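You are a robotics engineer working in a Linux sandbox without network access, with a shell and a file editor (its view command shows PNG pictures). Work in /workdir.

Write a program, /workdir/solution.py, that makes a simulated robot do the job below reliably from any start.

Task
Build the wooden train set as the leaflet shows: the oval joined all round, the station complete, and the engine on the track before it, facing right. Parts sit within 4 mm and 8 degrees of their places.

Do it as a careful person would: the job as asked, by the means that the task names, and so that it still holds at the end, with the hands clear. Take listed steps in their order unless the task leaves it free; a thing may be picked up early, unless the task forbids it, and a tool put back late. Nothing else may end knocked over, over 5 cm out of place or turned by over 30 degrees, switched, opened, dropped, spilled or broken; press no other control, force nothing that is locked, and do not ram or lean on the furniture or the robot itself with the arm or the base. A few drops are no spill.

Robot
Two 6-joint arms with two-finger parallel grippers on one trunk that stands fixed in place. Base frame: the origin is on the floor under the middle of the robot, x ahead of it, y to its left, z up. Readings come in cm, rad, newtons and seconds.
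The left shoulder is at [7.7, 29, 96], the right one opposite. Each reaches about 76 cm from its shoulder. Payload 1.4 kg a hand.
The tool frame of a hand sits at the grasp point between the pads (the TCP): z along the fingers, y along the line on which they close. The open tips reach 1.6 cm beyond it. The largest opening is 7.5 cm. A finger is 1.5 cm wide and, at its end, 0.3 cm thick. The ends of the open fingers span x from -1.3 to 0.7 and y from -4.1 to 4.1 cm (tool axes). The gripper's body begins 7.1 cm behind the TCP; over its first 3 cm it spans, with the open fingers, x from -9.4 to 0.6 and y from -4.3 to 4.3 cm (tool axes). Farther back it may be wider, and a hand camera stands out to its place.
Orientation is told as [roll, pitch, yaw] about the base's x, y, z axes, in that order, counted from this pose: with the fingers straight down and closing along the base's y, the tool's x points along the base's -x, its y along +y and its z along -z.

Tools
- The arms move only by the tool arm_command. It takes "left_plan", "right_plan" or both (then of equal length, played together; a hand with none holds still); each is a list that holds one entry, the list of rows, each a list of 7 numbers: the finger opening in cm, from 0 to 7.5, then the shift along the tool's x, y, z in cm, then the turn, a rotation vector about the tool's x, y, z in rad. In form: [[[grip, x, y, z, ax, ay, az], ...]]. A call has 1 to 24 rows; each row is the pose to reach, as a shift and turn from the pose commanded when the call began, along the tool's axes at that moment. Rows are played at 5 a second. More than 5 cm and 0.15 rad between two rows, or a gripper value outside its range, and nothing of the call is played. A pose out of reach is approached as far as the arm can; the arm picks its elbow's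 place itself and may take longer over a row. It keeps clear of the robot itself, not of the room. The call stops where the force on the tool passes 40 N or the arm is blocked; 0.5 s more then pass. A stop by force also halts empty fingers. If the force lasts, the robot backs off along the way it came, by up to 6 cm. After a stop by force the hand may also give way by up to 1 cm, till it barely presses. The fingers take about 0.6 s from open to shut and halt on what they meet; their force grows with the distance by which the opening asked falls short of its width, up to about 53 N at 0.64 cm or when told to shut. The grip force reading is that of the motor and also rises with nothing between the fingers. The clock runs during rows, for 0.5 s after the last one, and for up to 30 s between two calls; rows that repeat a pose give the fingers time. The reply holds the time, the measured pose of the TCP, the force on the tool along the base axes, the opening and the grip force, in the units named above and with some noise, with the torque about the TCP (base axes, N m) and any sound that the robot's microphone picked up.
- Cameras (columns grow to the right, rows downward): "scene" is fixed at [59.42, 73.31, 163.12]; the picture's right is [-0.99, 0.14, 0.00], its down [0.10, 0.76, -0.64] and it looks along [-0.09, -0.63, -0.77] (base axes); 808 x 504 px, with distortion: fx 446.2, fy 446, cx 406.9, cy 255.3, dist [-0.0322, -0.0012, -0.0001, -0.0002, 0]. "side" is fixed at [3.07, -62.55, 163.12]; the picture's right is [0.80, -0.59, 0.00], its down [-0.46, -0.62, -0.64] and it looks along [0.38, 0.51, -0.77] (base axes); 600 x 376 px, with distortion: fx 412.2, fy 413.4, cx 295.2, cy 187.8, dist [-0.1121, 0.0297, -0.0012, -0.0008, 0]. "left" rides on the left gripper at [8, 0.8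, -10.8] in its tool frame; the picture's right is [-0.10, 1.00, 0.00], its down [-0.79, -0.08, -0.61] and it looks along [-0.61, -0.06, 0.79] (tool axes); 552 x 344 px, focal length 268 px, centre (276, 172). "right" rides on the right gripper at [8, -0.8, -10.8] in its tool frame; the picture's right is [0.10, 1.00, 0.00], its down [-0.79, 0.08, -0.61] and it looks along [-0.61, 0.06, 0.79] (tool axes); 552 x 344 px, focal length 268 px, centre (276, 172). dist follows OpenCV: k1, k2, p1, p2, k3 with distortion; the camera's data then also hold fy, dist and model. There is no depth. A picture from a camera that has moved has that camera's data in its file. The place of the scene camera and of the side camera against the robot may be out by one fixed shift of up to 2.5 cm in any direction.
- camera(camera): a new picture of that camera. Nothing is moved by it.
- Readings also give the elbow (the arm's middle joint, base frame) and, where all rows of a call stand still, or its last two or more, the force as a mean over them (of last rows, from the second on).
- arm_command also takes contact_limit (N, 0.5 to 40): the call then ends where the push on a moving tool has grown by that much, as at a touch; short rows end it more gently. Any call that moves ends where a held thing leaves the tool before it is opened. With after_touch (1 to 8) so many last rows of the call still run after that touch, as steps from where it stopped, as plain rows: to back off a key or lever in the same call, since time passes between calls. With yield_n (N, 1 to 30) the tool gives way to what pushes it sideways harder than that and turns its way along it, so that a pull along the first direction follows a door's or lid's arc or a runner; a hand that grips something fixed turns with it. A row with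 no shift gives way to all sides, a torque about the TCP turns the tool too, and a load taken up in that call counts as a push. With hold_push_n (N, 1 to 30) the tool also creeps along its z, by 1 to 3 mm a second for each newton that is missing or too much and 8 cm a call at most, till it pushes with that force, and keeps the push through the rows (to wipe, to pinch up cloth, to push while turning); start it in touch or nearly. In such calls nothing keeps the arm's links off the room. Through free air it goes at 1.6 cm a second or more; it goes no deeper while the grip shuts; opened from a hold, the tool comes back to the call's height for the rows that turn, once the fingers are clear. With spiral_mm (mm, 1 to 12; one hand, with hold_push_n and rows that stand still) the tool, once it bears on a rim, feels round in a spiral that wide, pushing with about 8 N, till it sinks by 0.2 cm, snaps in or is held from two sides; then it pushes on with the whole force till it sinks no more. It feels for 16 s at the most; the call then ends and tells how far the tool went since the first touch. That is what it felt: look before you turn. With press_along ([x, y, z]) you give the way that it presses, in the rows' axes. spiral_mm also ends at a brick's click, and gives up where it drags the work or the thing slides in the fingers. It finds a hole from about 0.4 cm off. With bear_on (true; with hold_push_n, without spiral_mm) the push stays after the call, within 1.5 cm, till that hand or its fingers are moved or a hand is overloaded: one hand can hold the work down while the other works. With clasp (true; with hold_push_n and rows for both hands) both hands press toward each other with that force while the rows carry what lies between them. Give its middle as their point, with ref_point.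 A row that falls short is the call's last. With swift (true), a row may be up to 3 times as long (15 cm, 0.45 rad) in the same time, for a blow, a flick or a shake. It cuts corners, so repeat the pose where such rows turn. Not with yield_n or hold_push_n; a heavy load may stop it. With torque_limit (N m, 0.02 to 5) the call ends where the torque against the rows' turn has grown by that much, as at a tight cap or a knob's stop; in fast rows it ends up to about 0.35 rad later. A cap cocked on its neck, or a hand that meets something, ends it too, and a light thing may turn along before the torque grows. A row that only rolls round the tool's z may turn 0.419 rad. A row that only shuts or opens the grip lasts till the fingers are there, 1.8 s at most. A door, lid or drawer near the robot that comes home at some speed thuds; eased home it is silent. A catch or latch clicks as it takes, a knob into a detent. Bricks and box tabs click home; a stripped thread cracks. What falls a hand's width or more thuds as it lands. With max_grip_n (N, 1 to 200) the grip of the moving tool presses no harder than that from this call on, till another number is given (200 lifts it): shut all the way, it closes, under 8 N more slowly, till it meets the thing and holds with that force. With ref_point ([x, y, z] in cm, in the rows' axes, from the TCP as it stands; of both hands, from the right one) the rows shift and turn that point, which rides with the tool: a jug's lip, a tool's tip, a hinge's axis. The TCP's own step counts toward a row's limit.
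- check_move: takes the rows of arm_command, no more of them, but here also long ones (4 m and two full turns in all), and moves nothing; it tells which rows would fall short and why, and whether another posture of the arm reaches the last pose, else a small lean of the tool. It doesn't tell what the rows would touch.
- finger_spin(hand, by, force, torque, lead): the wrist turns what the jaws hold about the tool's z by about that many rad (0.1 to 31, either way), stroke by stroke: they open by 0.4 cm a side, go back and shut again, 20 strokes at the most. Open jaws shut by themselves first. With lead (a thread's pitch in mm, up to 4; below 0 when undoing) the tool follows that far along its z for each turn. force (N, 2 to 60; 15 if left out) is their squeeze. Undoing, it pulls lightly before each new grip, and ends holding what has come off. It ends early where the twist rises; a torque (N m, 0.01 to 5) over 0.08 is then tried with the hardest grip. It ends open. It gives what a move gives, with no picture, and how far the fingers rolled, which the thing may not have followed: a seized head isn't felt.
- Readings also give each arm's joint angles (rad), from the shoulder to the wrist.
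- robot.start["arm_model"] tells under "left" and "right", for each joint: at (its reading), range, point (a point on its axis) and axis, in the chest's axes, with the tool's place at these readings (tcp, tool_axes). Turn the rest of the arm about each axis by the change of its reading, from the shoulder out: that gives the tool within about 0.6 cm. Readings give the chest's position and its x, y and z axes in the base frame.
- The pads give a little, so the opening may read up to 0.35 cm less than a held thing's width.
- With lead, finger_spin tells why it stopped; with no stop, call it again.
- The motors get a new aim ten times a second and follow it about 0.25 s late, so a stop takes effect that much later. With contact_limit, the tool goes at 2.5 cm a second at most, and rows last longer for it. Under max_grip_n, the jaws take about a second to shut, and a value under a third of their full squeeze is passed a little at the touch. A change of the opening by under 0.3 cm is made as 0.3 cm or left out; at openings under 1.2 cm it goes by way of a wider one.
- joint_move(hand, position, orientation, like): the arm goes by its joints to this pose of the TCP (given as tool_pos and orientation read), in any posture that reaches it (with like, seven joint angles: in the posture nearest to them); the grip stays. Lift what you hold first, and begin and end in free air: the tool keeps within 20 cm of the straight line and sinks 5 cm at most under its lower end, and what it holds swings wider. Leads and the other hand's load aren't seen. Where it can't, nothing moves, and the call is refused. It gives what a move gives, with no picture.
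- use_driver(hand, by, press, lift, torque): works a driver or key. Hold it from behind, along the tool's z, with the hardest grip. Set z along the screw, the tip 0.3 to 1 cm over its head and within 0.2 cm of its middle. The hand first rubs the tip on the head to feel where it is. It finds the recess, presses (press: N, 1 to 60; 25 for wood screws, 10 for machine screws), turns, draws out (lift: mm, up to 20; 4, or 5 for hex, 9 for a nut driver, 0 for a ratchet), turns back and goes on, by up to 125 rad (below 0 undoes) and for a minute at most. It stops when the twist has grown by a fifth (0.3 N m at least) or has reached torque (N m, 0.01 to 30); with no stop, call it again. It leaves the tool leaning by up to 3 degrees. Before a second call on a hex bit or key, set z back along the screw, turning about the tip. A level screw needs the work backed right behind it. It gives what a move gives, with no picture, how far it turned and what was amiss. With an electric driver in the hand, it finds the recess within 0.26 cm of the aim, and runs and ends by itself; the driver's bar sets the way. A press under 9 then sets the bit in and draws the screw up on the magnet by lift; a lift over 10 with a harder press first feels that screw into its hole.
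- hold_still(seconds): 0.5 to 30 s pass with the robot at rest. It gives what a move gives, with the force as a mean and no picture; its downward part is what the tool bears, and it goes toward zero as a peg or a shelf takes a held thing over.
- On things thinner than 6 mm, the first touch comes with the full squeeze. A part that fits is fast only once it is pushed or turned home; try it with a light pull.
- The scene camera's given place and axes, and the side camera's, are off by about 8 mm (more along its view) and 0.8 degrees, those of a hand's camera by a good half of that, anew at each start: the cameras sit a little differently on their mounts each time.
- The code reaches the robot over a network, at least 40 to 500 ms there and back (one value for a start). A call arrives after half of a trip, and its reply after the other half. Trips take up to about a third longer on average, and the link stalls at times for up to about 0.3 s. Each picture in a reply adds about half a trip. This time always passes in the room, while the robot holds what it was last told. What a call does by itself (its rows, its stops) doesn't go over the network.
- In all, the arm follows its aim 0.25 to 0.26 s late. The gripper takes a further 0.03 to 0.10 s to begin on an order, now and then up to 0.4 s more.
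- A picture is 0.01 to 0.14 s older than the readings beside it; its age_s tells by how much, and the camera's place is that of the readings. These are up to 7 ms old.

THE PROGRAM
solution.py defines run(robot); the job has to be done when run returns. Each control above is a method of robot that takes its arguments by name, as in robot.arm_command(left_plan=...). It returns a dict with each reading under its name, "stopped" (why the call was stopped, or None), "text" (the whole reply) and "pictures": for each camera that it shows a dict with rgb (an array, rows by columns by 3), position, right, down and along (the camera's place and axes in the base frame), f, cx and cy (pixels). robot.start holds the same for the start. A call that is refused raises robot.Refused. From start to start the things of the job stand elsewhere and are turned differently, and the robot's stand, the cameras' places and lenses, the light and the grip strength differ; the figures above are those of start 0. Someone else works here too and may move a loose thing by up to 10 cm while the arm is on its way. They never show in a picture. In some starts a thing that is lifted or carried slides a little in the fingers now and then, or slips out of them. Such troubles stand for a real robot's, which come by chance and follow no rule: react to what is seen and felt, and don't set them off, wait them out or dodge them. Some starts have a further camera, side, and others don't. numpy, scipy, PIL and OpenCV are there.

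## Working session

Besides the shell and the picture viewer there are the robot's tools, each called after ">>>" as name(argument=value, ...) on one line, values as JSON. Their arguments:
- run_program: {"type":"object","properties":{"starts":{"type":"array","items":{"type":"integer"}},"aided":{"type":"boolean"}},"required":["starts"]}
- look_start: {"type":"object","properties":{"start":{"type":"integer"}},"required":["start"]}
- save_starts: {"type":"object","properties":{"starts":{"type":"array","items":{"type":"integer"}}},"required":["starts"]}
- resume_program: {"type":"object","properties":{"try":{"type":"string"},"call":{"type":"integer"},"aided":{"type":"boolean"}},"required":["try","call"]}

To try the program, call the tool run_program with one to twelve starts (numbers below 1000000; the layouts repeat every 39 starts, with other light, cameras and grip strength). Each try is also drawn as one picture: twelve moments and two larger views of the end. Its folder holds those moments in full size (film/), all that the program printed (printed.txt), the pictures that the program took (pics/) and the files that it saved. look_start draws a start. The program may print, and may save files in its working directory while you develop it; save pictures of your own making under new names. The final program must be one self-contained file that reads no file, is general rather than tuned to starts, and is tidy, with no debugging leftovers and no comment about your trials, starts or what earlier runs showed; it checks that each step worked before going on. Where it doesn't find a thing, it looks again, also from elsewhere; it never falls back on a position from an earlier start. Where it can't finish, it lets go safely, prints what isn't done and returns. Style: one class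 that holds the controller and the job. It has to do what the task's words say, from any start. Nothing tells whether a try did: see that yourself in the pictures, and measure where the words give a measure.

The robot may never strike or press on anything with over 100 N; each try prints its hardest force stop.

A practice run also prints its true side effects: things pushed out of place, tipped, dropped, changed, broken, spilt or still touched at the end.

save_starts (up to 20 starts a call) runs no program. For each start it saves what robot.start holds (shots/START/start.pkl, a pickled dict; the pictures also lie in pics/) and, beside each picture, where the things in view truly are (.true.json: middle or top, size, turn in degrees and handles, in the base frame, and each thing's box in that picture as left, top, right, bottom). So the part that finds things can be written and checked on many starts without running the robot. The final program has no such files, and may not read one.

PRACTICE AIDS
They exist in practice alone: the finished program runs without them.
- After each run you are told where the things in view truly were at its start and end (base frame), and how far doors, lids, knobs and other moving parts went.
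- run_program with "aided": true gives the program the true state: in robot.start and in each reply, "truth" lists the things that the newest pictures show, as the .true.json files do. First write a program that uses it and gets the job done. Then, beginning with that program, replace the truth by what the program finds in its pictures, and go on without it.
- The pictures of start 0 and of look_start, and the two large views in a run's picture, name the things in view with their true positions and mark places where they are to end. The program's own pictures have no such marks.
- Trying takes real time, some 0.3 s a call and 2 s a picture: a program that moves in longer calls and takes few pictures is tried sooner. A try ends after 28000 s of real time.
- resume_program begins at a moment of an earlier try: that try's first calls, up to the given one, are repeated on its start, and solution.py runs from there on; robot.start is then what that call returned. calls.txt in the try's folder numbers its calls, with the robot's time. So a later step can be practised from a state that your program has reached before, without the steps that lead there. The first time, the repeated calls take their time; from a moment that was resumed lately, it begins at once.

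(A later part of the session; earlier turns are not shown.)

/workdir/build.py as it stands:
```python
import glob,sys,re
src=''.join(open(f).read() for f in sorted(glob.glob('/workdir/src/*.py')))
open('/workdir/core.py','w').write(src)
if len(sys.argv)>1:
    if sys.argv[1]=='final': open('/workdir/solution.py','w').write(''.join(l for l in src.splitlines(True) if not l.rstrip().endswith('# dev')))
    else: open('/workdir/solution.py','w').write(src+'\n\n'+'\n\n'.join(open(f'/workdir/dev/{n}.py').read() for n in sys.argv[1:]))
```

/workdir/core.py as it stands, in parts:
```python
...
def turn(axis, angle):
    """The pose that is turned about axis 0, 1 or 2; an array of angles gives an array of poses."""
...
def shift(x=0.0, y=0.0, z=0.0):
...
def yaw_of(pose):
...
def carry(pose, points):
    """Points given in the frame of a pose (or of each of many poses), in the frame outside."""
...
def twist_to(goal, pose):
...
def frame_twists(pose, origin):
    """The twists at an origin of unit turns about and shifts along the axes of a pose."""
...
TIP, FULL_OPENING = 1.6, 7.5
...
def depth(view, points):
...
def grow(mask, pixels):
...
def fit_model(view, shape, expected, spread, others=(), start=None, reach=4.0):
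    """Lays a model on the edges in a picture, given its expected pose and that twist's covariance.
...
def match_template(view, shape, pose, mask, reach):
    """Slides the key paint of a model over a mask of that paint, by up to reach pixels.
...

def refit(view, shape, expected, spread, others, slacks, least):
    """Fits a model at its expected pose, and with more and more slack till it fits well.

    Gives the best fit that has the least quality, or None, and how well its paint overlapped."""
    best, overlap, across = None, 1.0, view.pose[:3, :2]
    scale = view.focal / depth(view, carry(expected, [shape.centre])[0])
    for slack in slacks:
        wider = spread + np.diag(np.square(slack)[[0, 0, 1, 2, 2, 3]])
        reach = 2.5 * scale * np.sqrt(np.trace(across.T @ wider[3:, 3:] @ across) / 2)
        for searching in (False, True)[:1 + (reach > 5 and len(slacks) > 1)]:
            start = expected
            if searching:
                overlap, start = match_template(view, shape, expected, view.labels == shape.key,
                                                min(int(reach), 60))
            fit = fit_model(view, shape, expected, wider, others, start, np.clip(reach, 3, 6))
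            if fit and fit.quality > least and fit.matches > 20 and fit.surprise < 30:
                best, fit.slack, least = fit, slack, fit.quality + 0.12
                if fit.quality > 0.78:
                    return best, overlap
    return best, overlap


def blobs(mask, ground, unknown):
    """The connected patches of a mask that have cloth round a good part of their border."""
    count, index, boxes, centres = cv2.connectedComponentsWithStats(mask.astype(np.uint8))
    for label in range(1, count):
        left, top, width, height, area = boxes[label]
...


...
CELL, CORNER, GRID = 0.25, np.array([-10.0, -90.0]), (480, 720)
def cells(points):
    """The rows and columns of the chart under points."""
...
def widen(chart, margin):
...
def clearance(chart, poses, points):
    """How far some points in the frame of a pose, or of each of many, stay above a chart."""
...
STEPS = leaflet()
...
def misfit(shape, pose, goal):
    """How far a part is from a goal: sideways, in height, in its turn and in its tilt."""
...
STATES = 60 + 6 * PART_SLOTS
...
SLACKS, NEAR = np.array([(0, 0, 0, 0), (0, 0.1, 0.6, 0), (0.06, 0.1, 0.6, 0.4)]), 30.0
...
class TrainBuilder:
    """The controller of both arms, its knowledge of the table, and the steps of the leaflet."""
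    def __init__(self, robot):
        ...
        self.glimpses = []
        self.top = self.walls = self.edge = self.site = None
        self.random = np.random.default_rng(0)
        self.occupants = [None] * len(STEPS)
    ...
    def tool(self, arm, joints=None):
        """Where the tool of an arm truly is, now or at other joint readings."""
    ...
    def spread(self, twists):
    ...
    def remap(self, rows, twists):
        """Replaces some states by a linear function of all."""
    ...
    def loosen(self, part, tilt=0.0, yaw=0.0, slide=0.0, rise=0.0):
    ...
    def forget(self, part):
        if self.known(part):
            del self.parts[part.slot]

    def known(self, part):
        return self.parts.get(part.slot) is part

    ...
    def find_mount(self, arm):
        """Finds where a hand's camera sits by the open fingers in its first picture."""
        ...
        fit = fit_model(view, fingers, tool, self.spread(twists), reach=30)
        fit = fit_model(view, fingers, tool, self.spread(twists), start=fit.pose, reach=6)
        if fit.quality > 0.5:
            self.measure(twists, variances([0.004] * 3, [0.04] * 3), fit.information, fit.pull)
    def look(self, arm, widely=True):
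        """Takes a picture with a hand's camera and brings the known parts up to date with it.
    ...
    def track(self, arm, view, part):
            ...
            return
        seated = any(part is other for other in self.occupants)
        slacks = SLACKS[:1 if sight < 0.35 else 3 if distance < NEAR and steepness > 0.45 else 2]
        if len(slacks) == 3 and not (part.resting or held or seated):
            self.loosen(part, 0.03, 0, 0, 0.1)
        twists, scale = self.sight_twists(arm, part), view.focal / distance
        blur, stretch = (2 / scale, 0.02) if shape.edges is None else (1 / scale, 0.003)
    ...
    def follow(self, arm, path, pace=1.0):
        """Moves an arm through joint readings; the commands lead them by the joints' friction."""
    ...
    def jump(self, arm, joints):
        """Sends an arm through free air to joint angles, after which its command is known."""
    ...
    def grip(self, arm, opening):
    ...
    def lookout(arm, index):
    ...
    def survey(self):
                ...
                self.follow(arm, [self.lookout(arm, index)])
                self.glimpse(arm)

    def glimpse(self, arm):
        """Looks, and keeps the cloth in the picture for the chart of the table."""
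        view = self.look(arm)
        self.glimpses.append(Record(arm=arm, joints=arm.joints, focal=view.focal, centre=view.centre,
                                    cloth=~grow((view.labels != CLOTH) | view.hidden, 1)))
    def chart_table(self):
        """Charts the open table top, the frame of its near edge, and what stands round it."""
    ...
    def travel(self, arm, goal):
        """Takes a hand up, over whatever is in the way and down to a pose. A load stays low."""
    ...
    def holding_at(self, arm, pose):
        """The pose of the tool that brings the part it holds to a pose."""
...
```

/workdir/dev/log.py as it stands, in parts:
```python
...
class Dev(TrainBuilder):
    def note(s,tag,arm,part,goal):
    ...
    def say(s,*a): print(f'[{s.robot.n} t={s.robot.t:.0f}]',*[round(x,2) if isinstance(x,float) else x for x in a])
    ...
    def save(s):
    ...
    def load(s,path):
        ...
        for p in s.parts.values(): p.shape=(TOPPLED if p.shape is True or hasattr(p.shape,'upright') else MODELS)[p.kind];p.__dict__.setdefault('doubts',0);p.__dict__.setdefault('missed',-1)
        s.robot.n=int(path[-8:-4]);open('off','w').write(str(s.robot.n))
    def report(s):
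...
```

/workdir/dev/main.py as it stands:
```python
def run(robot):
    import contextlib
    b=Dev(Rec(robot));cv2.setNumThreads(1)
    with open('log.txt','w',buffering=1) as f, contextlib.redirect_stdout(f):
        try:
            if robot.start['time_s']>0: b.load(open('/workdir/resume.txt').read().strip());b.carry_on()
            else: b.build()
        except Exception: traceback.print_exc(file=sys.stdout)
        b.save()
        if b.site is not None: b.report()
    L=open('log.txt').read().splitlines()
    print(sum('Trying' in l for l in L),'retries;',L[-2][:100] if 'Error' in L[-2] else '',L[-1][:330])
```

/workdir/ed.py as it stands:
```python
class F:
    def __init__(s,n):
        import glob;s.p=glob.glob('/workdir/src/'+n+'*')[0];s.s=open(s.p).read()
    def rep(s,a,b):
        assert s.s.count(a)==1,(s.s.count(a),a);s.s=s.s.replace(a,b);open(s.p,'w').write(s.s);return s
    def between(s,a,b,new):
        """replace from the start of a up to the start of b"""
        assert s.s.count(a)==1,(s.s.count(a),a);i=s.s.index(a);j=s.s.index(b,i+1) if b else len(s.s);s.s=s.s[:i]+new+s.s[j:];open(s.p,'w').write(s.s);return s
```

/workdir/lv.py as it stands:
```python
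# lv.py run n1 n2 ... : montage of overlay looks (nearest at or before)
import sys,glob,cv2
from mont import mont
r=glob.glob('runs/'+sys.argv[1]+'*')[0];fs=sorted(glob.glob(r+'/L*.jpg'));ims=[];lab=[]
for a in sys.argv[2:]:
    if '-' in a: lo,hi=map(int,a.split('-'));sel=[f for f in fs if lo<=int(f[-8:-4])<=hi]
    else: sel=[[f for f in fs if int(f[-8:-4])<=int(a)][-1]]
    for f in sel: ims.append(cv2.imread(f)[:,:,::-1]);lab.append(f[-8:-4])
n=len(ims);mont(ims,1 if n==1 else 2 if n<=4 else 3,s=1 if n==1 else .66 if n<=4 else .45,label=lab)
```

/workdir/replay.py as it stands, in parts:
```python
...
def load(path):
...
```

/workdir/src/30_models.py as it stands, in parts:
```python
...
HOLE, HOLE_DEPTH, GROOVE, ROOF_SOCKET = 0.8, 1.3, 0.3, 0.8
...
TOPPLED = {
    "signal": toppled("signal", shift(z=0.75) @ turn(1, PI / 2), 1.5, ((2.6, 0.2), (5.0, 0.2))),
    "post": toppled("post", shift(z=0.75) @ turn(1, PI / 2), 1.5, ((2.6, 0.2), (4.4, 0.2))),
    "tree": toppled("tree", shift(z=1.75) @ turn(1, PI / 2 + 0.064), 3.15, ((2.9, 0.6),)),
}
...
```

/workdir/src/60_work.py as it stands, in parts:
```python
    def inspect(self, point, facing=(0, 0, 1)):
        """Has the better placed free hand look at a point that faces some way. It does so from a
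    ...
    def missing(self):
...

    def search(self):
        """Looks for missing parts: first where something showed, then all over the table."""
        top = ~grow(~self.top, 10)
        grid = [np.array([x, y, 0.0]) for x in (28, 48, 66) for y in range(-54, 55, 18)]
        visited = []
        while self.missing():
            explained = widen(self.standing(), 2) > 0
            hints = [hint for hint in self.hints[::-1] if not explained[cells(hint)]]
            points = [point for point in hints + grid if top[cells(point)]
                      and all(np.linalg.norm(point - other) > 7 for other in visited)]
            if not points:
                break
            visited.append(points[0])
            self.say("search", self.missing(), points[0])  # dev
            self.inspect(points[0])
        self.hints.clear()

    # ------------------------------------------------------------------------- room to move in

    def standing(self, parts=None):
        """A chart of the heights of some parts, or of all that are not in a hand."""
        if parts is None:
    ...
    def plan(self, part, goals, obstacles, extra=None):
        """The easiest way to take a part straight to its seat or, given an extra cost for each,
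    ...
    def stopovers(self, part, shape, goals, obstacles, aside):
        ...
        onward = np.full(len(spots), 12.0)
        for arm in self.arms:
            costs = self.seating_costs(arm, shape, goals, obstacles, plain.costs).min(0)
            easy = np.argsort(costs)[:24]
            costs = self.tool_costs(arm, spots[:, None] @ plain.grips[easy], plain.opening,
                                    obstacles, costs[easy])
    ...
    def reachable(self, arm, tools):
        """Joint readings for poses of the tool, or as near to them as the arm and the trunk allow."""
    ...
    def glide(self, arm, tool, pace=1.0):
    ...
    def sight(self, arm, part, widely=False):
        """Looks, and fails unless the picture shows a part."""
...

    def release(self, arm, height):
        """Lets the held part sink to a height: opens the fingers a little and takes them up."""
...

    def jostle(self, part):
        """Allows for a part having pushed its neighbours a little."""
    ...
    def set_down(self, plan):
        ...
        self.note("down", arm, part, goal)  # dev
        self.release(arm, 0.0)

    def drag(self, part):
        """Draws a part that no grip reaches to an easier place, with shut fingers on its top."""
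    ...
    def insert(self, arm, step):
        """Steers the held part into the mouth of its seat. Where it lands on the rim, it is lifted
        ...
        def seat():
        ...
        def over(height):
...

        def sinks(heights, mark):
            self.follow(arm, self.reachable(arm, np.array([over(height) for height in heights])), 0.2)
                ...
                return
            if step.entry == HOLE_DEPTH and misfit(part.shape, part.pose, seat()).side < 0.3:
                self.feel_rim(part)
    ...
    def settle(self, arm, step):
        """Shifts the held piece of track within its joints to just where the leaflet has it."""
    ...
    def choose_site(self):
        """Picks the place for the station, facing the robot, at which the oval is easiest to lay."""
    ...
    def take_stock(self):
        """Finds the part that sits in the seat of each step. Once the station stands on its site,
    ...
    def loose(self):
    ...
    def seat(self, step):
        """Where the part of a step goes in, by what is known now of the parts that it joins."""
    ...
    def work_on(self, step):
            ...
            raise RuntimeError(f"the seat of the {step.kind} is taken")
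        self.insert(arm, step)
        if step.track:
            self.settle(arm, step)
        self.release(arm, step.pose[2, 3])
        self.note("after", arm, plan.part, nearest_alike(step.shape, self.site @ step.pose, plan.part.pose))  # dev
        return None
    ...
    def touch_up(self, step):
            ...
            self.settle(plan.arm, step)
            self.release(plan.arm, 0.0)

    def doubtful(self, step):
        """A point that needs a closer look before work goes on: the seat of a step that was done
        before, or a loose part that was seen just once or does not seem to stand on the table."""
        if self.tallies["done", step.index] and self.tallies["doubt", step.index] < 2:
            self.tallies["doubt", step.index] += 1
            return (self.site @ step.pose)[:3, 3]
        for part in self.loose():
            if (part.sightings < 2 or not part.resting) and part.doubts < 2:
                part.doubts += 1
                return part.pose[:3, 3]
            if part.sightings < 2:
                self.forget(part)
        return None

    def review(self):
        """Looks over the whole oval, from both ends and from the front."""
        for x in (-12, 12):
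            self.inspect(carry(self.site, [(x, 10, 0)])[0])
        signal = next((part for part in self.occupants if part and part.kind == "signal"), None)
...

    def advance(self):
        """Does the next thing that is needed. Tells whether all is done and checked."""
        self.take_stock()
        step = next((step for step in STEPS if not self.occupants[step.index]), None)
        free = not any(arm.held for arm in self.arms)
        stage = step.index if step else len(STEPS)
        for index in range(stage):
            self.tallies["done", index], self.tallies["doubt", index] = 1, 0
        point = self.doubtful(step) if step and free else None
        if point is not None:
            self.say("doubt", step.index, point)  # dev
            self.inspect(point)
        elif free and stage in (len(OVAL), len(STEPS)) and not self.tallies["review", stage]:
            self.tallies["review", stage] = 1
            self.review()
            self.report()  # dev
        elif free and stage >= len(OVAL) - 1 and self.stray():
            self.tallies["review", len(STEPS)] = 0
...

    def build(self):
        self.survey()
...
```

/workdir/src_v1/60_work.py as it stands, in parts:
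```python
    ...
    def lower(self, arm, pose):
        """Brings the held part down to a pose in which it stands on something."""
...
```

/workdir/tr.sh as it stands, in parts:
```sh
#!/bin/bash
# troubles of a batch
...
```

View /workdir/v/a.png

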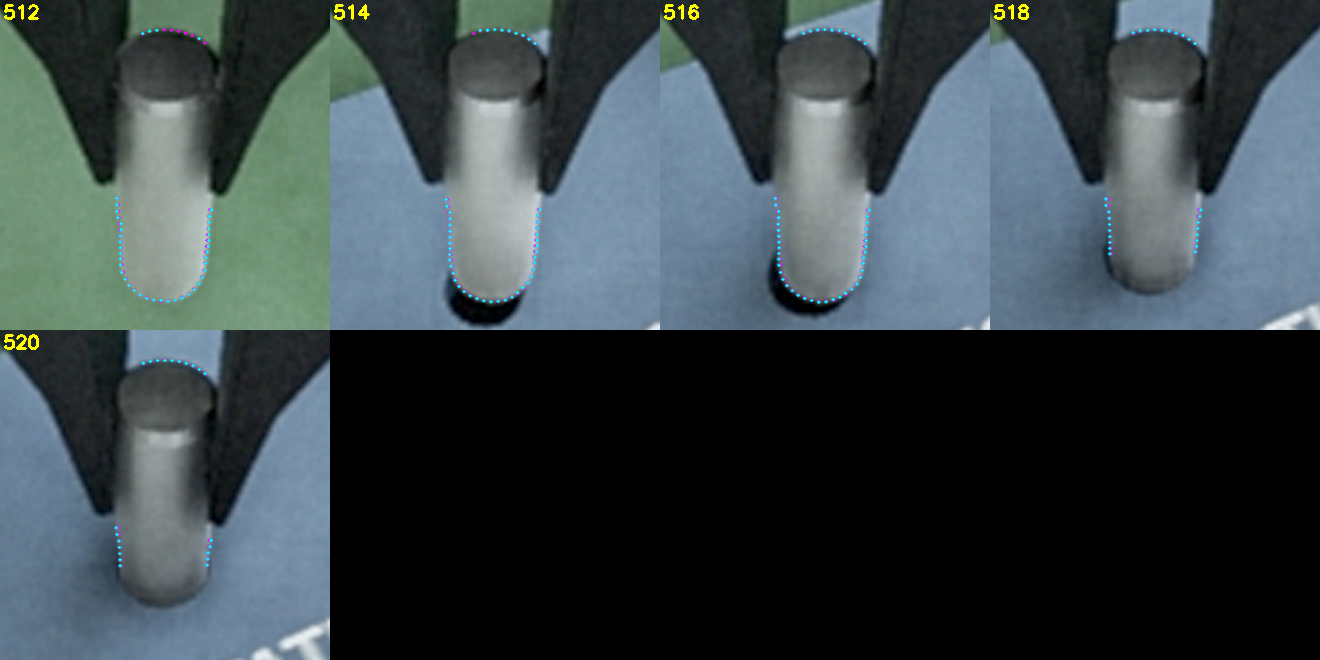

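```bash
cd /workdir && python3 - <<'E'
from ed import F
f=F('60')
f.between('''        def sinks(heights, mark):''','''            if step.entry == HOLE_DEPTH and''','''        def lower(*heights):
            tools = np.array([over(height) for height in heights])
            self.follow(arm, self.reachable(arm, tools), 0.2)
            self.jostle(part)

        def below(height):
            self.note("peck", arm, part, seat())  # dev
            return misfit(part.shape, part.pose, seat()).height < height

        self.glide(arm, over(0.6))
        self.sight(arm, part)
        self.note("hover", arm, part, seat())  # dev
        for _ in range(12):
            lower(0.35, 0.2, -0.1, -0.4, -0.65)
            self.sight(arm, part)
            if below(max(step.entry - 0.3, step.entry / 2)):
                if step.track:
                    return self.settle(arm, step)
                lower(-0.9, -step.entry - 0.05)
                self.look(arm, False)
                if below(0.15 + step.entry / 4):
                    return None
''')
f.rep('''        self.insert(arm, step)
        if step.track:
            self.settle(arm, step)
        self.release(arm, step.pose[2, 3])
''','''        self.insert(arm, step)
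        self.release(arm, step)
''')
f.rep('''        self.release(arm, 0.0)

    def drag''','''        self.release(arm)

    def drag''').rep('self.release(plan.arm, 0.0)','self.release(plan.arm, step)')
f.between('    def release(self','    def jostle','''    def release(self, arm, step=None):
        """Leaves the held part on the table or in the seat of a step: opens the fingers a little
        and takes them up."""
        part, arm.held = arm.held, None
        self.grip(arm, min(arm.width + 1.1, FULL_OPENING))
        top = carry(part.pose, part.shape.points)[:, 2].max()
        tips = carry(self.tool(arm), [[0, 0, TIP]])[0, 2]
        if step and step.entry == HOLE_DEPTH and self.occupants[0]:
            station = self.occupants[0]
            part.pose = shift(*(station.pose @ step.pose)[:3, 3]) @ turn(2, yaw_of(part.pose))
            self.remap(part.rows, frame_twists(shift(*station.pose[:3, 3]), part.pose[:3, 3])
                       @ np.eye(STATES)[station.rows])
            self.loosen(part, 0.015, 0.04, 0.03, 0.02)
        else:
            part.pose = shift(z=(step.pose[2, 3] if step else 0) - part.pose[2, 3]) @ part.pose
            self.loosen(part, 0.02, 0.02, 0.08, 0.15)
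        self.jostle(part)
        self.glide(arm, shift(z=top + 1.5 - tips) @ self.tool(arm), 0.4)
        self.take_stock()
        self.look(arm)

''')
f=F('50')
f.rep('''        seated = any(part is other for other in self.occupants)
        slacks = SLACKS[:1 if sight < 0.35 else 3 if distance < NEAR and steepness > 0.45 else 2]
''','''        seated = any(part is other for other in self.occupants)
        slacks = SLACKS[:3 if distance < NEAR and steepness > 0.45 else 2]
        if sight < 0.35 or seated and part.kind in TOPPLED:
            slacks = SLACKS[:1]
''')
E
sed -n '/def review/,/def recover/p' src/60_work.py | head -5; grep -n "hints" src/*.py
```

```text
    def review(self):
        """Looks over the whole oval, from both ends and from the front."""
        for x in (-12, 12):
            self.inspect(carry(self.site, [(x, 10, 0)])[0])
        signal = next((part for part in self.occupants if part and part.kind == "signal"), None)
src/50_class.py:22:        self.hints = []
src/50_class.py:317:                    self.hints.append(place)
src/60_work.py:48:            hints = [hint for hint in self.hints[::-1] if not explained[cells(hint)]]
src/60_work.py:49:            points = [point for point in hints + grid if top[cells(point)]
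src/60_work.py:56:        self.hints.clear()
```

```bash
cd /workdir && python3 - <<'E'
from ed import F
f=F('40')
f.between('def refit(','def blobs(','''def refit(view, shape, expected, spread, others, slacks, least):
    """Fits a model at its expected pose, and with more and more slack till it fits well.

    Gives the best fit that has the least quality, or None, and how well its paint overlapped."""
    best, overlap, across = None, None, view.pose[:3, :2]
    scale, mask = view.focal / depth(view, carry(expected, [shape.centre])[0]), view.labels == shape.key
    for slack in slacks:
        wider = spread + np.diag(np.square(slack)[[0, 0, 1, 2, 2, 3]])
        reach = 2.5 * scale * np.sqrt(np.trace(across.T @ wider[3:, 3:] @ across) / 2)
        for searching in (False, True)[:1 + (reach > 5 and len(slacks) > 1)]:
            start = expected
            if searching:
                overlap, start = match_template(view, shape, expected, mask, min(int(reach), 60))
            fit = fit_model(view, shape, expected, wider, others, start, np.clip(reach, 3, 6))
            if fit and fit.quality > least and fit.matches > 20 and fit.surprise < 30:
                best, fit.slack, least = fit, slack, fit.quality + 0.12
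                if fit.quality > 0.78:
                    return best, overlap
    return best, match_template(view, shape, expected, mask, 5)[0] if overlap is None else overlap


''')
f=F('50')
f.rep('''        self.hints = []
''','''        self.hints, self.losses = [], []
''').rep('''        self.top = self.walls = self.edge = self.site = None
''','''        self.top, self.walls = np.ones(GRID, bool), np.zeros(GRID, np.float32)
        self.edge = self.site = None
''').rep('''            del self.parts[part.slot]
''','''            del self.parts[part.slot]
            if part.sightings > 1:
                self.losses.append(carry(part.pose, [part.shape.centre])[0] * [1, 1, 0])
''').rep('''        fit = fit_model(view, fingers, tool, self.spread(twists), start=fit.pose, reach=6)
        if fit.quality > 0.5:''','''        fit = fit and fit_model(view, fingers, tool, self.spread(twists), start=fit.pose, reach=6)
        if fit and fit.quality > 0.5:''').rep('''        for arm in self.arms:
            self.find_mount(arm)
            self.jump(arm, self.lookout(arm, 0))
''','''        """Looks over the table with both hands, charts it and picks the site for the oval."""
        for arm in self.arms:
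            self.jump(arm, self.lookout(arm, 0))
''').rep('''                self.glimpse(arm)

    def glimpse''','''                self.glimpse(arm)
        self.chart_table()
        self.search()
        self.choose_site()

    def glimpse''')
f=F('60')
f.between('    def search(self)','''    # ------------------------------------------------------------------------- room''','''    def search(self):
        """Looks for missing parts: first where one was lost or something showed, then all over."""
        top = ~grow(~self.top, 10)
        grid = [np.array([x, y, 0.0]) for x in (28, 48, 66) for y in range(-54, 55, 18)]
        visited = self.losses[:-3:-1] * 2
        for point in visited:
            if self.missing():
                self.inspect(point)
        while self.missing():
            explained = widen(self.standing(), 2) > 0
            hints = [hint for hint in self.hints[::-1] if not explained[cells(hint)]]
            points = [point for point in hints + grid if top[cells(point)] and point[0] < 84
                      and all(np.linalg.norm(point - other) > 7 for other in visited)]
            if not points:
                break
            visited.append(points[0])
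            self.say("search", self.missing(), points[0])  # dev
            self.inspect(points[0])
        self.hints.clear()

''')
f.rep('''        self.jostle(part)
        self.glide(arm, shift(z=top + 1.5 - tips)''','''        part.sightings, part.doubts = 1, 0
        self.jostle(part)
        self.glide(arm, shift(z=top + 1.5 - tips)''')
f.between('    def doubtful(','    def review(','''    def doubtful(self, step):
        """A point that needs a closer look before work goes on: the seat of a step that was done
        before, a part that was seen just once or not since it was let go, or a loose one that does
        not seem to stand on the table."""
        if step and self.tallies["done", step.index] and self.tallies["doubt", step.index] < 2:
            self.tallies["doubt", step.index] += 1
            return (self.site @ step.pose)[:3, 3]
        afloat = [part.slot for part in self.loose() if not part.resting]
        for part in list(self.parts.values()):
            if (part.sightings < 2 or part.slot in afloat) and part.doubts < 2:
                part.doubts += 1
                return carry(part.pose, [part.shape.centre])[0]
            if part.sightings < 2:
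                self.losses.append(part.pose[:3, 3])
                self.forget(part)
        return None

''')
f.between('    def advance(','''        elif free and stage in''','''    def advance(self):
        """Does the next thing that is needed. Tells whether all is done and checked."""
        if self.site is None:
            self.survey()
        self.take_stock()
        step = next((step for step in STEPS if not self.occupants[step.index]), None)
        free = not any(arm.held for arm in self.arms)
        stage = step.index if step else len(STEPS)
        for index in range(stage):
            self.tallies["done", index], self.tallies["doubt", index] = 1, 0
        count, point = len(self.parts), self.doubtful(step) if free else None
        if point is not None:
            self.say("doubt", stage, point)  # dev
            self.inspect(point)
        elif len(self.parts) < count:
            return False
''')
f.between('    def build(self)',None,'''    def attempt(self, action, *arguments):
        """Runs an action; tells whether it went through, and what it gave."""
        try:
            return True, action(*arguments)
        except (RuntimeError, self.robot.Refused) as trouble:
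            print("Setback:", trouble)
            return False, None

    def lower_here(self, arm):
        """Sets the held part on whatever is under it."""
        gap = clearance(self.standing(), arm.held.pose, arm.held.shape.points)
        self.glide(arm, shift(z=-gap) @ self.tool(arm), 0.3)
        self.release(arm)

    def wind_up(self):
        """Empties the hands, takes them clear, and tells what is not done."""
        for arm in self.arms:
            if arm.held and not self.attempt(self.put_aside, arm.held)[0]:
                self.attempt(self.recover)
            if arm.held:
                self.attempt(self.lower_here, arm)
        for arm in self.arms:
            if not self.attempt(self.park, arm)[0]:
                self.attempt(self.recover)
        undone = [step.kind for step in STEPS if not self.occupants[step.index]]
        print("Not in place: " + ", ".join(undone) if undone else "The train set is built.")

    def carry_on(self):
        """Works through the leaflet till it is done, or till setbacks come with no progress."""
        setbacks = record = 0
        for _ in range(120):
            self.save()  # dev
            through, done = self.attempt(self.advance)
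            if not through:
                setbacks += 1
                any(self.attempt(self.recover)[0] for _ in range(3))
            if sum(map(bool, self.occupants)) > record:
                setbacks, record = 0, sum(map(bool, self.occupants))
            if done or setbacks > 7:
                break
        self.wind_up()

    def build(self):
        for arm in self.arms:
            self.find_mount(arm)
        self.carry_on()


def run(robot):
    TrainBuilder(robot).build()
''')
s=open('dev/main.py').read().replace("'Trying'","'Setback'");open('dev/main.py','w').write(s)
s=open('tr.sh').read().replace("Trying","Setback");open('tr.sh','w').write(s)
s=open('dev/log.py').read().replace("        s.robot.n=int(path","        s.__dict__.setdefault('losses',[])\n        s.robot.n=int(path");open('dev/log.py','w').write(s)
E
sed -n '/    def recover/,/    def attempt/p' src/60_work.py; ls runs/029_start44/S* | tr '\n' ' '; cat runs/029_start44/off
```

```text
    def recover(self):
        """Brings both arms into a known state after something went wrong."""
        for arm in self.arms:
            if not arm.held and arm.opening == 0 and arm.width > 0.5:
                self.grip(arm, min(arm.width + 1.1, FULL_OPENING))
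            tips = carry(self.tool(arm), [[0, 0, TIP]])[0, 2]
            if tips > 15 and not arm.held:
                continue
            arm.snags.append(arm.joints)
            place = arm.held and arm.held.pose[:3, 3] * [1, 1, 0]
            self.glide(arm, shift(z=2.0 if arm.held else max(2, 10 - tips)) @ self.tool(arm))
            self.jump(arm, arm.joints)
            if arm.held and arm.width < arm.firm - 0.8:
                self.say("lost", arm.held.kind, place)  # dev
                self.forget(arm.held)
                arm.held = None
                self.inspect(place)
            else:
                self.look(arm)

    def attempt(self, action, *arguments):
runs/029_start44/S0317.pkl runs/029_start44/S0327.pkl runs/029_start44/S0329.pkl runs/029_start44/S0346.pkl runs/029_start44/S0371.pkl runs/029_start44/S0378.pkl runs/029_start44/S0384.pkl runs/029_start44/S0405.pkl runs/029_start44/S0425.pkl runs/029_start44/S0447.pkl runs/029_start44/S0469.pkl runs/029_start44/S0495.pkl runs/029_start44/S0498.pkl runs/029_start44/S0501.pkl runs/029_start44/S0523.pkl runs/029_start44/S0535.pkl runs/029_start44/S0546.pkl runs/029_start44/S0558.pkl runs/029_start44/S0569.pkl runs/029_start44/S0580.pkl runs/029_start44/S0587.pkl 317
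```

```bash
cd /workdir && python3 - <<'E'
from ed import F
f=F('60')
f.rep('''                self.losses.append(part.pose[:3, 3])
''','').rep('''        part.sightings, part.doubts = 1, 0
''','''        part.sightings, part.doubts = 1, 0
        self.losses.append(part.pose[:3, 3])
''')
E
cat > dev/drop.py <<'E'
class Dev(Dev):
    """lets parts fall, to practise finding them again"""
    DROPS={11:(14,32,3,.5,.3),12:(2,8,5,.6,-.5),13:(-20,30,3,.6,.8),14:(-1,19.5,4,.5,1.2),15:(26,16,3,.5,-.6)}
    def insert(s,arm,step):
        if step.index in s.DROPS and not s.tallies['drop',step.index]:
            s.tallies['drop',step.index]=1;x,y,z,tilt,yaw=s.DROPS[step.index]
            p=carry(s.site,[(x,y,z)])[0];T=s.holding_at(arm,shift(*p)@turn(2,yaw)@turn(1,-tilt)@turn(2,-yaw+yaw_of(arm.held.pose)))
            s.travel(arm,T);s.say('DROP',step.kind,p);s.grip(arm,5.5);s.robot.hold_still(seconds=2);s.grip(arm,0.0)
            raise RuntimeError('dropped on purpose')
        return super().insert(arm,step)
E
python3 build.py rec log drop main; echo /workdir/runs/029_start44/S0405.pkl > resume.txt; head -3 runs/029_start44/calls.txt; grep -c . runs/029_start44/calls.txt
```

```text
1 1.6 s joint_move
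2 3.1 s joint_move
3 4.5 s arm_command
587
```

>>> resume_program(try="029_start44", call=405)

```text
start 44: the program ran to its end; ended at 963 s after 305 calls; force stops 0; side effects: none; picture: runs/030_start44/film.png
truly, at the start (base frame, cm): toy station middle [27.8, 3.3, 74.9], turned -84.0 degrees; curved track middle [46.6, -9.3, 74.6], turned -11.0 degrees; curved track middle [35.6, -20.5, 74.6], turned 94.0 degrees; curved track middle [28.7, -22.7, 74.6], turned -92.0 degrees; curved track middle [18.1, -22.6, 74.6], turned -98.0 degrees; straight track middle [21.2, -33.0, 74.6], turned -8.0 degrees; curved track middle [51.3, 28.9, 74.6], turned -14.0 degrees; curved track middle [39.3, 38.0, 74.6], turned -85.0 degrees; curved track middle [24.4, 20.2, 74.6], turned 147.0 degrees; curved track middle [23.8, 40.6, 74.6], turned 169.0 degrees; toy engine middle [19.9, 49.4, 76.6], turned 17.0 degrees; roof post middle [61.4, -32.8, 77.0], turned 86.0 degrees; roof post middle [36.8, -30.2, 77.0], turned -65.0 degrees; toy signal middle [54.5, -15.8, 77.5], turned -85.0 degrees; toy tree middle [30.9, 29.2, 77.3], turned 59.0 degrees; toy tree middle [53.2, -20.5, 77.3], turned -100.0 degrees
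truly, at the end (base frame, cm): toy station middle [30.7, 4.4, 74.9], turned -89.0 degrees; curved track middle [40.3, -11.7, 74.6], turned 23.0 degrees; curved track middle [27.3, -7.2, 74.6], turned -67.0 degrees; curved track middle [32.8, -12.1, 74.6], turned -22.0 degrees; curved track middle [26.6, 15.0, 74.6], turned -112.0 degrees; straight track middle [46.1, 5.4, 74.6], turned 91.0 degrees; curved track middle [31.6, 20.5, 74.6], turned -157.0 degrees; curved track middle [45.3, -6.0, 74.6], turned 68.0 degrees; curved track middle [44.7, 15.9, 74.6], turned 113.0 degrees; curved track middle [39.2, 20.9, 74.6], turned 158.0 degrees; toy engine middle [25.9, 4.3, 77.5], turned -90.0 degrees; roof post middle [61.4, -32.8, 77.0], turned 86.0 degrees; roof post middle [36.8, -30.2, 77.0], turned -65.0 degrees; toy signal middle [30.1, -3.1, 78.0], turned -89.0 degrees; toy tree middle [33.9, 15.9, 75.6], turned 108.0 degrees; toy tree middle [35.8, 12.0, 77.8], turned 126.0 degrees
11 retries;  [710 t=963] END sta 0.0/0.0/0, cur 1.6/0.0/1, cur 1.9/0.1/0, cur 2.2/0.1/0, cur 1.1/0.0/0, str 1.8/0.0/0, cur 1.5/-0.2/1, cur 1.9/-0.1/0, cur 0.8/-0.1/1, cur 1.2/0.0/0, eng 0.9/0.2/1, sig 0.6/0.1/1, tre 0.4/-0.1/0, TREE, POST, POST, ROOF
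```

```bash
cd /workdir && cut -c1-130 runs/030_start44/log.txt | grep -v "hover\|peck" | head -70
```

```text
[405 t=0] step 11 signal [ 54.75 -15.41] 6.21 False 0.5
[406 t=516] travel hits 1.32
  [416] grip signal r d=[ 0.9  0.8 -0.8] rot=[ 0.1 -0.   0.1] q=0.80 w=4.64
  [419] lifted signal r d=[ 4.  -5.8 -2.4] rot=[2.5 2.5 0.4] q=0.93 w=1.37
  [422] down signal r d=[-1.4  0.3 -1.5] rot=[ 0.1  0.3 -0.2] q=0.97 w=1.37
[425 t=536] step 11 signal [ 47.64 -22.23] 0.5 True 0.0
  [433] grip signal r d=[0.7 0.9 0.8] rot=[0.1 0.  0.2] q=1.00 w=2.88
  [436] lifted signal r d=[0.6 1.  0.5] rot=[0.  0.6 0. ] q=0.98 w=1.4
[438 t=553] travel hits 2.35
[439 t=557] DROP signal [58.26 -8.68  2.99]
Setback: dropped on purpose
[444 t=564] lost signal [57.8  -8.87  0.  ]
[444 t=564] travel hits 2.46
[448 t=572] doubt 11 [ 53.41 -12.     0.75]
[450 t=574] aside signal [ 56.81 -11.2 ] 2.52
  [458] grip signal r d=[ 0.9 -0.4  0.2] rot=[ 0.1 -0.1 -0. ] q=0.72 w=2.92
  [461] lifted signal r d=[0.3 0.7 0.2] rot=[ 0.1 -0.4  0.6] q=0.96 w=1.4
[461 t=586] travel hits 1.32
  [467] down signal r d=[3.1 2.9 7. ] rot=[-0.1 -0.3  0.2] q=1.00 w=1.4
[473 t=605] lamps 1.83
[473 t=605] step 11 signal [ 42.66 -21.48] 0.42 True 0.0
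  [479] grip signal r d=[ 0.7 -0.7 -0.9] rot=[-0.1  0.1  0. ] q=0.94 w=2.92
  [482] lifted signal r d=[ 1.4  0.1 -0.3] rot=[-0.3  0.  -0.2] q=0.94 w=1.4
  [493] after signal r d=[ 0.1  0.1 -0. ] rot=[0.  0.4 0.7] q=0.92 w=2.48
[493 t=624] touch up 2 0.47
  [499] grip curve r d=[1.  1.  0.4] rot=[ 0.3 -0.1 -0. ] q=0.93 w=5.4
  [501] settle curve r d=[-2.6 -3.1  0. ] rot=[ 0.3  0.1 -1.7] q=0.85 w=3.96
  [503] settle curve r d=[-1.2 -1.4  0.4] rot=[-0.2  0.  -0. ] q=0.74 w=3.96
  [505] settle curve r d=[-0.3 -0.1  1.5] rot=[-0.  -0.1  0. ] q=0.78 w=3.96
[508 t=637] step 12 tree [30.47 29.38] 0.37 True 0.0
  [515] grip tree l d=[-0.7 -0.2  0.5] rot=[0.  0.1 0.1] q=0.70 w=4.5
  [518] lifted tree l d=[ 1.  -1.6  1.6] rot=[-0.3 -0.4 -0.1] q=0.87 w=3.02
[521 t=654] DROP tree [33.87  2.57  5.  ]
Setback: dropped on purpose
[526 t=661] lost tree [33.51  3.01  0.  ]
[528 t=662] step 12 tree [ 53.58 -20.04] 2.08 True 0.0
[529 t=667] travel hits 1.32
  [535] grip tree r d=[0.5 0.4 1.3] rot=[ 0.  -0.1  0. ] q=0.76 w=4.57
  [538] lifted tree r d=[ 0.2 -0.1  0.8] rot=[-0.6 -0.2 -0.2] q=0.91 w=3.02
[538 t=678] travel hits 1.32
Setback: the tree does not go into its seat
[569 t=726] step 12 tree [35.54 12.05] 0.32 True 0.0
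  [585] after tree r d=[-0.   0.1 -0. ] rot=[ 0.2 -0.1  0. ] q=0.61 w=4.1
[585 t=751] aside tree [36.69 17.51] inf
[585 t=751] drag tree inf False
Setback: the tree is out of reach
[588 t=754] doubt 13 [33.67 16.01  1.57]
[592 t=764] touch up 4 0.58
  [601] grip curve r d=[-0.7  1.3  0.7] rot=[-0.  -0.1  0.2] q=0.87 w=5.4
  [603] settle curve r d=[-1.  -2.   0.1] rot=[-0.4  0.1 -3. ] q=0.83 w=3.96
  [605] settle curve r d=[ 0.  -1.8 -0. ] rot=[-0.1  0.2 -0.3] q=0.84 w=3.96
  [607] settle curve r d=[-0.6 -0.8 -0.1] rot=[-0.2  0.1 -0.2] q=0.81 w=3.96
[610 t=784] aside tree [36.73 17.43] inf
[610 t=784] drag tree inf False
Setback: the tree is out of reach
[624 t=811] search ['tree'] [ 65.44 -36.9    1.5 ]
[627 t=819] search ['tree'] [70.79 33.79  1.5 ]
[630 t=826] search ['tree'] [ 28. -36.   0.]
[633 t=832] search ['tree'] [ 28. -18.   0.]
[635 t=834] search ['tree'] [28.  0.  0.]
[638 t=842] search ['tree'] [28. 36.  0.]
[641 t=849] search ['tree'] [28. 54.  0.]
[643 t=851] search ['tree'] [ 48. -36.   0.]
[646 t=857] search ['tree'] [ 48. -18.   0.]
[649 t=863] search ['tree'] [ 79.46 -21.56   1.5 ]
[652 t=869] search ['tree'] [48. 18.  0.]
[655 t=875] search ['tree'] [48. 36.  0.]
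[657 t=878] search ['tree'] [48. 54.  0.]
[659 t=881] search ['tree'] [66. 54.  0.]
Setback: the tree is not to be found
```

```bash
cd /workdir && sed -n '/\[538/,/\[585/p' runs/030_start44/log.txt | cut -c1-110; python3 cl.py 030_start44 462 467 | cut -c1-200;  python3 lv.py 030_start44 466 556 587 590
```

```text
  [538] lifted tree r d=[ 0.2 -0.1  0.8] rot=[-0.6 -0.2 -0.2] q=0.91 w=3.02
[538 t=678] travel hits 1.32
  [542] hover tree r d=[ 2.7  0.5 19.5] rot=[ 4.  -5.8  0. ] q=0.85 w=3.02
  [544] peck tree r d=[-0.   1.7 12.8] rot=[ 0.2 -0.9 -0. ] q=0.75 w=3.02
  [546] peck tree r d=[-0.4  0.1 12.7] rot=[ 0.2 -0.4 -0. ] q=0.77 w=3.02
  [548] peck tree r d=[ 1.5 -0.  12.2] rot=[ 0.6 -0.4  0. ] q=0.75 w=3.02
  [550] peck tree r d=[ 0.9  0.  12.6] rot=[ 0.6 -0.4  0. ] q=0.83 w=3.02
  [552] peck tree r d=[-0.5 -0.6 12.6] rot=[ 0.3 -0.   0. ] q=0.85 w=3.02
  [554] peck tree r d=[-0.9  0.2 12.8] rot=[ 0.4 -0.   0. ] q=0.80 w=3.02
  [556] peck tree r d=[-0.6  0.6 12.5] rot=[0.3 0.1 0. ] q=0.85 w=3.02
  [558] peck tree r d=[-1.1  0.2 12.6] rot=[ 0.2  0.3 -0. ] q=0.80 w=3.02
  [560] peck tree r d=[-0.7 -0.4 12.5] rot=[ 0.1  0.1 -0. ] q=0.82 w=3.02
  [562] peck tree r d=[ 0.5  0.7 12.4] rot=[ 0.3 -0.1  0. ] q=0.70 w=3.02
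  [564] peck tree r d=[-0.9 -0.8 12.7] rot=[ 0.1  0.2 -0. ] q=0.80 w=3.02
  [566] peck tree r d=[-0.2 -0.2 12.5] rot=[0.2 0.1 0. ] q=0.80 w=3.02
Setback: the tree does not go into its seat
[569 t=726] step 12 tree [35.54 12.05] 0.32 True 0.0
  [574] hover tree r d=[-0.6  0.6 15.9] rot=[ 1.6 -0.6  0. ] q=0.71 w=3.02
  [576] peck tree r d=[ 0.3  2.  14.6] rot=[ 1.  -0.5  0. ] q=0.69 w=3.02
  [578] peck tree r d=[-0.6 -1.4 10.9] rot=[-0.1 -0.8 -0. ] q=0.62 w=3.02
  [580] peck tree r d=[-0.9 -1.4  8. ] rot=[-0.2 -0.   0. ] q=0.59 w=3.02
  [582] peck tree r d=[-0.5 -1.3  1.9] rot=[ 0.1 -0.2 -0. ] q=0.51 w=3.02
  [585] after tree r d=[-0.   0.1 -0. ] rot=[ 0.2 -0.1  0. ] q=0.61 w=4.1
462 arm_c r 20 [  0.    12.08  -6.41 -15.84   0.41   0.91  -1.53] pos [34.72, -23.46, 85.91] F [1.4, -1.1, 2.2] q [ 0.7   0.56  1.98  0.93  2.31 -0.79]  
463 arm_c r 8 [ 0.   -5.18 -5.96  3.98  0.05  0.17 -0.35] pos [41.7, -21.62, 80.86] F [-2.9, -3.2, 2.6] q [ 0.67  0.93  1.71  0.89  2.5  -1.12]  
464 cam right
465 arm_c r 2 [ 0.   -1.41  0.2   1.26 -0.01  0.01 -0.01] pos [41.88, -21.59, 79.83] F [-1.3, -0.6, 5.7] q [ 0.67  0.97  1.69  0.88  2.51 -1.13]  
466 arm_c r 1 [ 0.   -0.05  0.23  0.08 -0.    0.   -0.  ] pos [41.94, -21.6, 79.93] F [0.1, -0.1, 6.0] q [ 0.67  0.97  1.68  0.89  2.52 -1.12]  
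467 arm_c r 1 [ 0.   -0.04  0.01  0.01 -0.   -0.   -0.  ] pos [41.95, -21.6, 79.93] F [-0.7, 0.6, 5.6] q [ 0.67  0.97  1.68  0.89  2.51 -1.12]  
```

View /workdir/v/a.png

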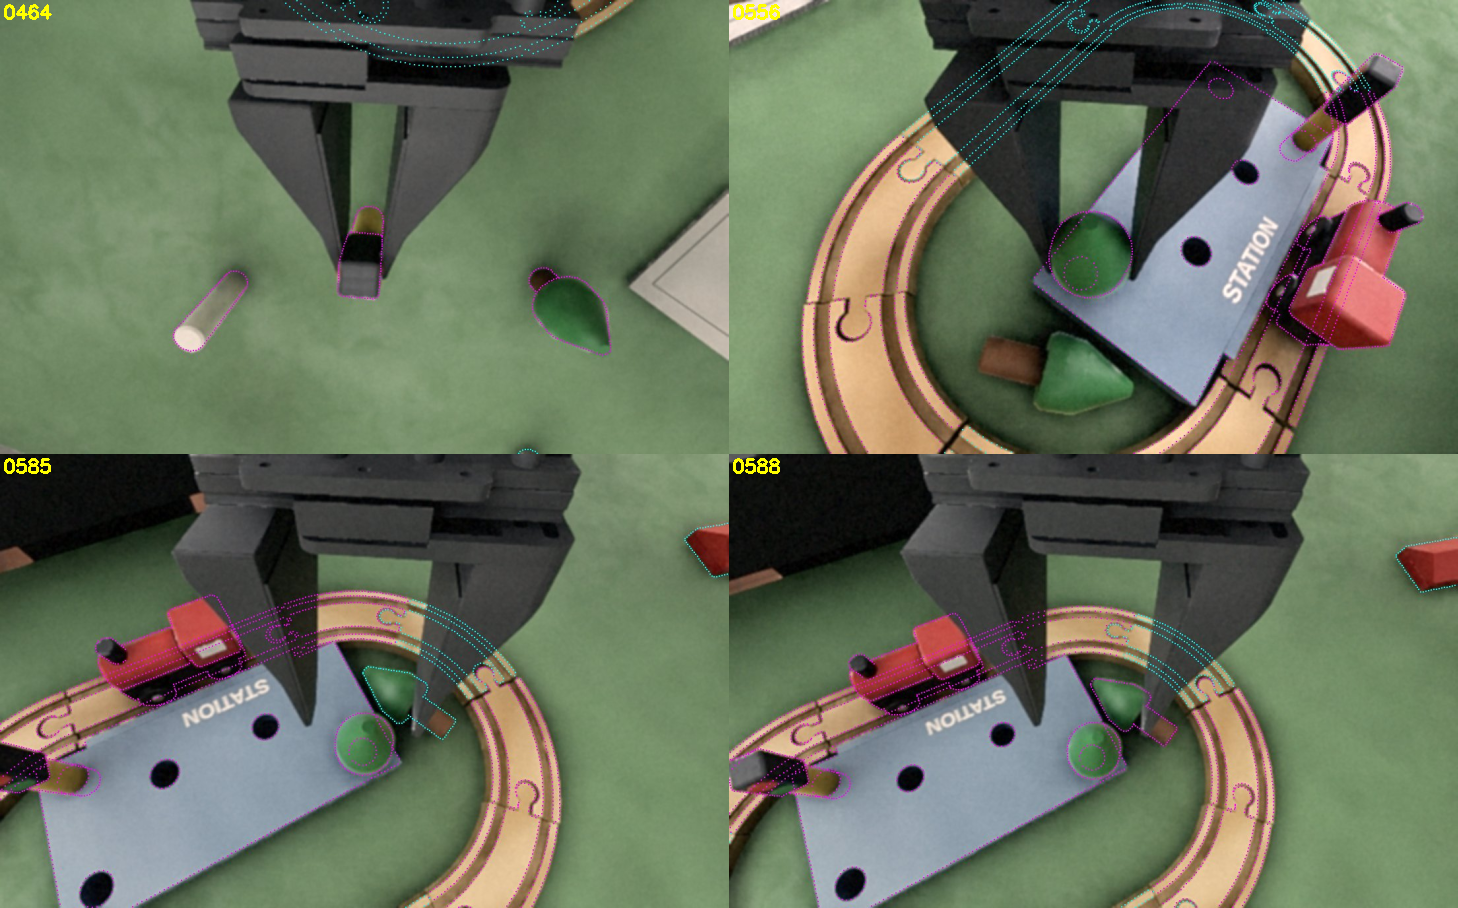

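```bash
cd /workdir && cat > t34.py <<'E'
from replay import *
run=sys.argv[1];lo,hi=int(sys.argv[2]),int(sys.argv[3]);idx=list(map(int,sys.argv[4:]))
r=glob.glob('runs/'+run+'*')[0];np.set_printoptions(precision=1,suppress=True,linewidth=170)
last=None
for f in sorted(glob.glob(r+'/K*.pkl')):
    n=int(f[-8:-4])
    if lo<=n<=hi:
        d=pickle.load(open(f,'rb'));out=''
        for i in idx:
            g=d['site']@STEPS[i].pose;p=min((p for p in d['parts'].values() if p.kind==STEPS[i].kind),key=lambda p:np.linalg.norm(p.pose[:3,3]-g[:3,3]))
            t=twist_to(p.pose,g);out+=' | %d %s yaw %.1f %s'%(i,t[3:]*10,np.degrees(t[2]),'seen q%.2f'%p.quality if p.seen==d['looks'] else '')
        st=[p for p in d['parts'].values() if p.kind=='station'][0]
        print(last,'site',d['site'][:2,3].round(2).tolist(),round(np.degrees(yaw_of(d['site'])),1),'S' if st.seen==d['looks'] else '-',out);last=n
E
python3 t34.py 030_start44 436 510 1 2 3
```

```text
None site [25.83, 4.3] -88.2 -  | 1 [-0.9 -0.3  0. ] yaw -0.2  | 2 [-1.1 -0.1  0.1] yaw -0.3 seen q1.00 | 3 [-0.7 -0.4  0.1] yaw -0.2 seen q0.92
436 site [25.83, 4.3] -88.2 -  | 1 [-0.9 -0.3  0. ] yaw -0.2  | 2 [-1.2 -0.1  0.1] yaw -0.3 seen q1.00 | 3 [-0.8 -0.4  0.1] yaw -0.2 seen q0.90
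438 site [25.83, 4.3] -88.2 S  | 1 [-0.8 -0.2  0. ] yaw -0.1 seen q0.87 | 2 [-1.2  0.1  0.1] yaw -0.3 seen q0.94 | 3 [-0.7 -0.2  0.1] yaw -0.2 seen q0.90
446 site [25.83, 4.3] -88.2 S  | 1 [-0.8 -0.3  0. ] yaw -0.1 seen q1.00 | 2 [-1.3  0.2  0.1] yaw -0.3  | 3 [-0.9 -0.2  0.1] yaw -0.3 seen q0.86
448 site [25.83, 4.3] -88.2 -  | 1 [-0.8 -0.2  0. ] yaw -0.1 seen q0.92 | 2 [-1.3  0.1  0.1] yaw -0.3 seen q0.84 | 3 [-0.9 -0.2  0.1] yaw -0.3 seen q0.92
450 site [25.83, 4.3] -88.2 -  | 1 [-0.8 -0.2  0. ] yaw -0.1 seen q0.86 | 2 [-1.3  0.1  0.1] yaw -0.3 seen q0.85 | 3 [-0.9 -0.2  0.1] yaw -0.3 seen q0.88
452 site [25.84, 4.3] -88.2 -  | 1 [-0.8 -0.2  0. ] yaw -0.1  | 2 [-1.3  0.1  0.1] yaw -0.4  | 3 [-0.8 -0.2  0.1] yaw -0.3 
454 site [25.84, 4.31] -88.2 -  | 1 [-0.8 -0.2  0. ] yaw -0.1  | 2 [-1.3  0.1  0.1] yaw -0.4  | 3 [-0.8 -0.2  0.1] yaw -0.3 
461 site [25.84, 4.31] -88.2 -  | 1 [-0.8 -0.2  0. ] yaw -0.1  | 2 [-1.3  0.1  0.1] yaw -0.4  | 3 [-0.8 -0.2  0.1] yaw -0.3 
464 site [25.84, 4.31] -88.2 -  | 1 [-0.8 -0.2  0. ] yaw -0.1  | 2 [-1.3  0.1  0.1] yaw -0.4  | 3 [-0.8 -0.2  0.1] yaw -0.3 
470 site [25.84, 4.31] -88.2 -  | 1 [-0.8 -0.2  0. ] yaw -0.1  | 2 [-1.3  0.1  0.1] yaw -0.4  | 3 [-0.8 -0.2  0.1] yaw -0.3 
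473 site [25.84, 4.31] -88.2 S  | 1 [-0.9 -0.2  0. ] yaw -0.3 seen q0.85 | 2 [-2.7 -1.6  0.1] yaw 0.0 seen q0.97 | 3 [-1.2 -0.7  0.1] yaw -0.4 seen q0.90
475 site [25.84, 4.31] -88.2 S  | 1 [-0.9 -0.2  0. ] yaw -0.3  | 2 [-2.8 -1.6  0.1] yaw -0.1 seen q1.00 | 3 [-1.7 -0.9  0.1] yaw -0.4 seen q0.88
477 site [25.84, 4.31] -88.2 -  | 1 [-0.9 -0.2  0. ] yaw -0.3  | 2 [-2.8 -1.6  0. ] yaw -0.1 seen q1.00 | 3 [-1.8 -1.   0.1] yaw -0.4 seen q0.92
482 site [25.84, 4.32] -88.2 -  | 1 [-0.9 -0.2  0. ] yaw -0.3  | 2 [-2.8 -1.6  0.1] yaw -0.1 seen q1.00 | 3 [-1.9 -1.   0.1] yaw -0.4 seen q0.91
484 site [25.84, 4.32] -88.2 S  | 1 [-1.  -0.3  0. ] yaw -0.5 seen q0.88 | 2 [-2.8 -1.6  0. ] yaw -0.1 seen q0.99 | 3 [-1.9 -1.1  0.1] yaw -0.5 seen q0.91
486 site [25.83, 4.32] -88.2 S  | 1 [-1.  -0.3  0. ] yaw -0.6 seen q0.86 | 2 [-2.8 -1.6  0. ] yaw -0.1 seen q0.97 | 3 [-1.9 -1.   0.1] yaw -0.5 seen q0.90
488 site [25.84, 4.32] -88.2 S  | 1 [-1.2 -0.4  0. ] yaw -1.0 seen q0.90 | 2 [-2.9 -1.7  0. ] yaw -0.1 seen q0.99 | 3 [-1.9 -1.   0.1] yaw -0.5 seen q0.90
490 site [25.84, 4.32] -88.2 S  | 1 [-1.3 -0.4  0. ] yaw -1.1 seen q0.91 | 2 [-2.9 -1.6  0. ] yaw -0.1 seen q0.95 | 3 [-2.  -1.   0.1] yaw -0.5 seen q0.90
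493 site [25.83, 4.31] -88.2 S  | 1 [-1.3 -0.5  0. ] yaw -1.2 seen q0.92 | 2 [-3.  -1.8  0. ] yaw -0.2 seen q0.97 | 3 [-1.9 -1.2  0.1] yaw -0.5 seen q0.89
495 site [25.83, 4.3] -88.1 S  | 1 [-1.4 -0.3  0. ] yaw -1.3 seen q0.83 | 2 [-3.  -1.8  0. ] yaw -0.2 seen q0.98 | 3 [-2.1 -1.1  0.1] yaw -0.5 seen q0.91
497 site [25.83, 4.3] -88.2 S  | 1 [-1.4 -0.2  0. ] yaw -1.3 seen q0.86 | 2 [-3.3 -2.3  0. ] yaw -0.1 seen q0.93 | 3 [-2.  -1.1  0.1] yaw -0.5 seen q0.89
501 site [25.83, 4.32] -88.2 S  | 1 [-1.2 -0.6  0. ] yaw -1.6 seen q0.93 | 2 [-1.6 -1.1  0.4] yaw 0.1 seen q0.85 | 3 [-1.9 -1.2  0. ] yaw -0.4 
503 site [25.8, 4.34] -88.2 S  | 1 [-0.9 -1.2  0. ] yaw -1.7 seen q0.90 | 2 [-0.4  0.4  1.6] yaw 0.1 seen q0.74 | 3 [-1.6 -2.   0. ] yaw 0.1 seen q0.74
505 site [25.8, 4.35] -88.2 S  | 1 [-0.5 -0.9  0. ] yaw -0.9 seen q0.88 | 2 [-0.3 -0.1  0. ] yaw 0.0 seen q0.78 | 3 [-1.5 -1.9  0. ] yaw 0.1 
```

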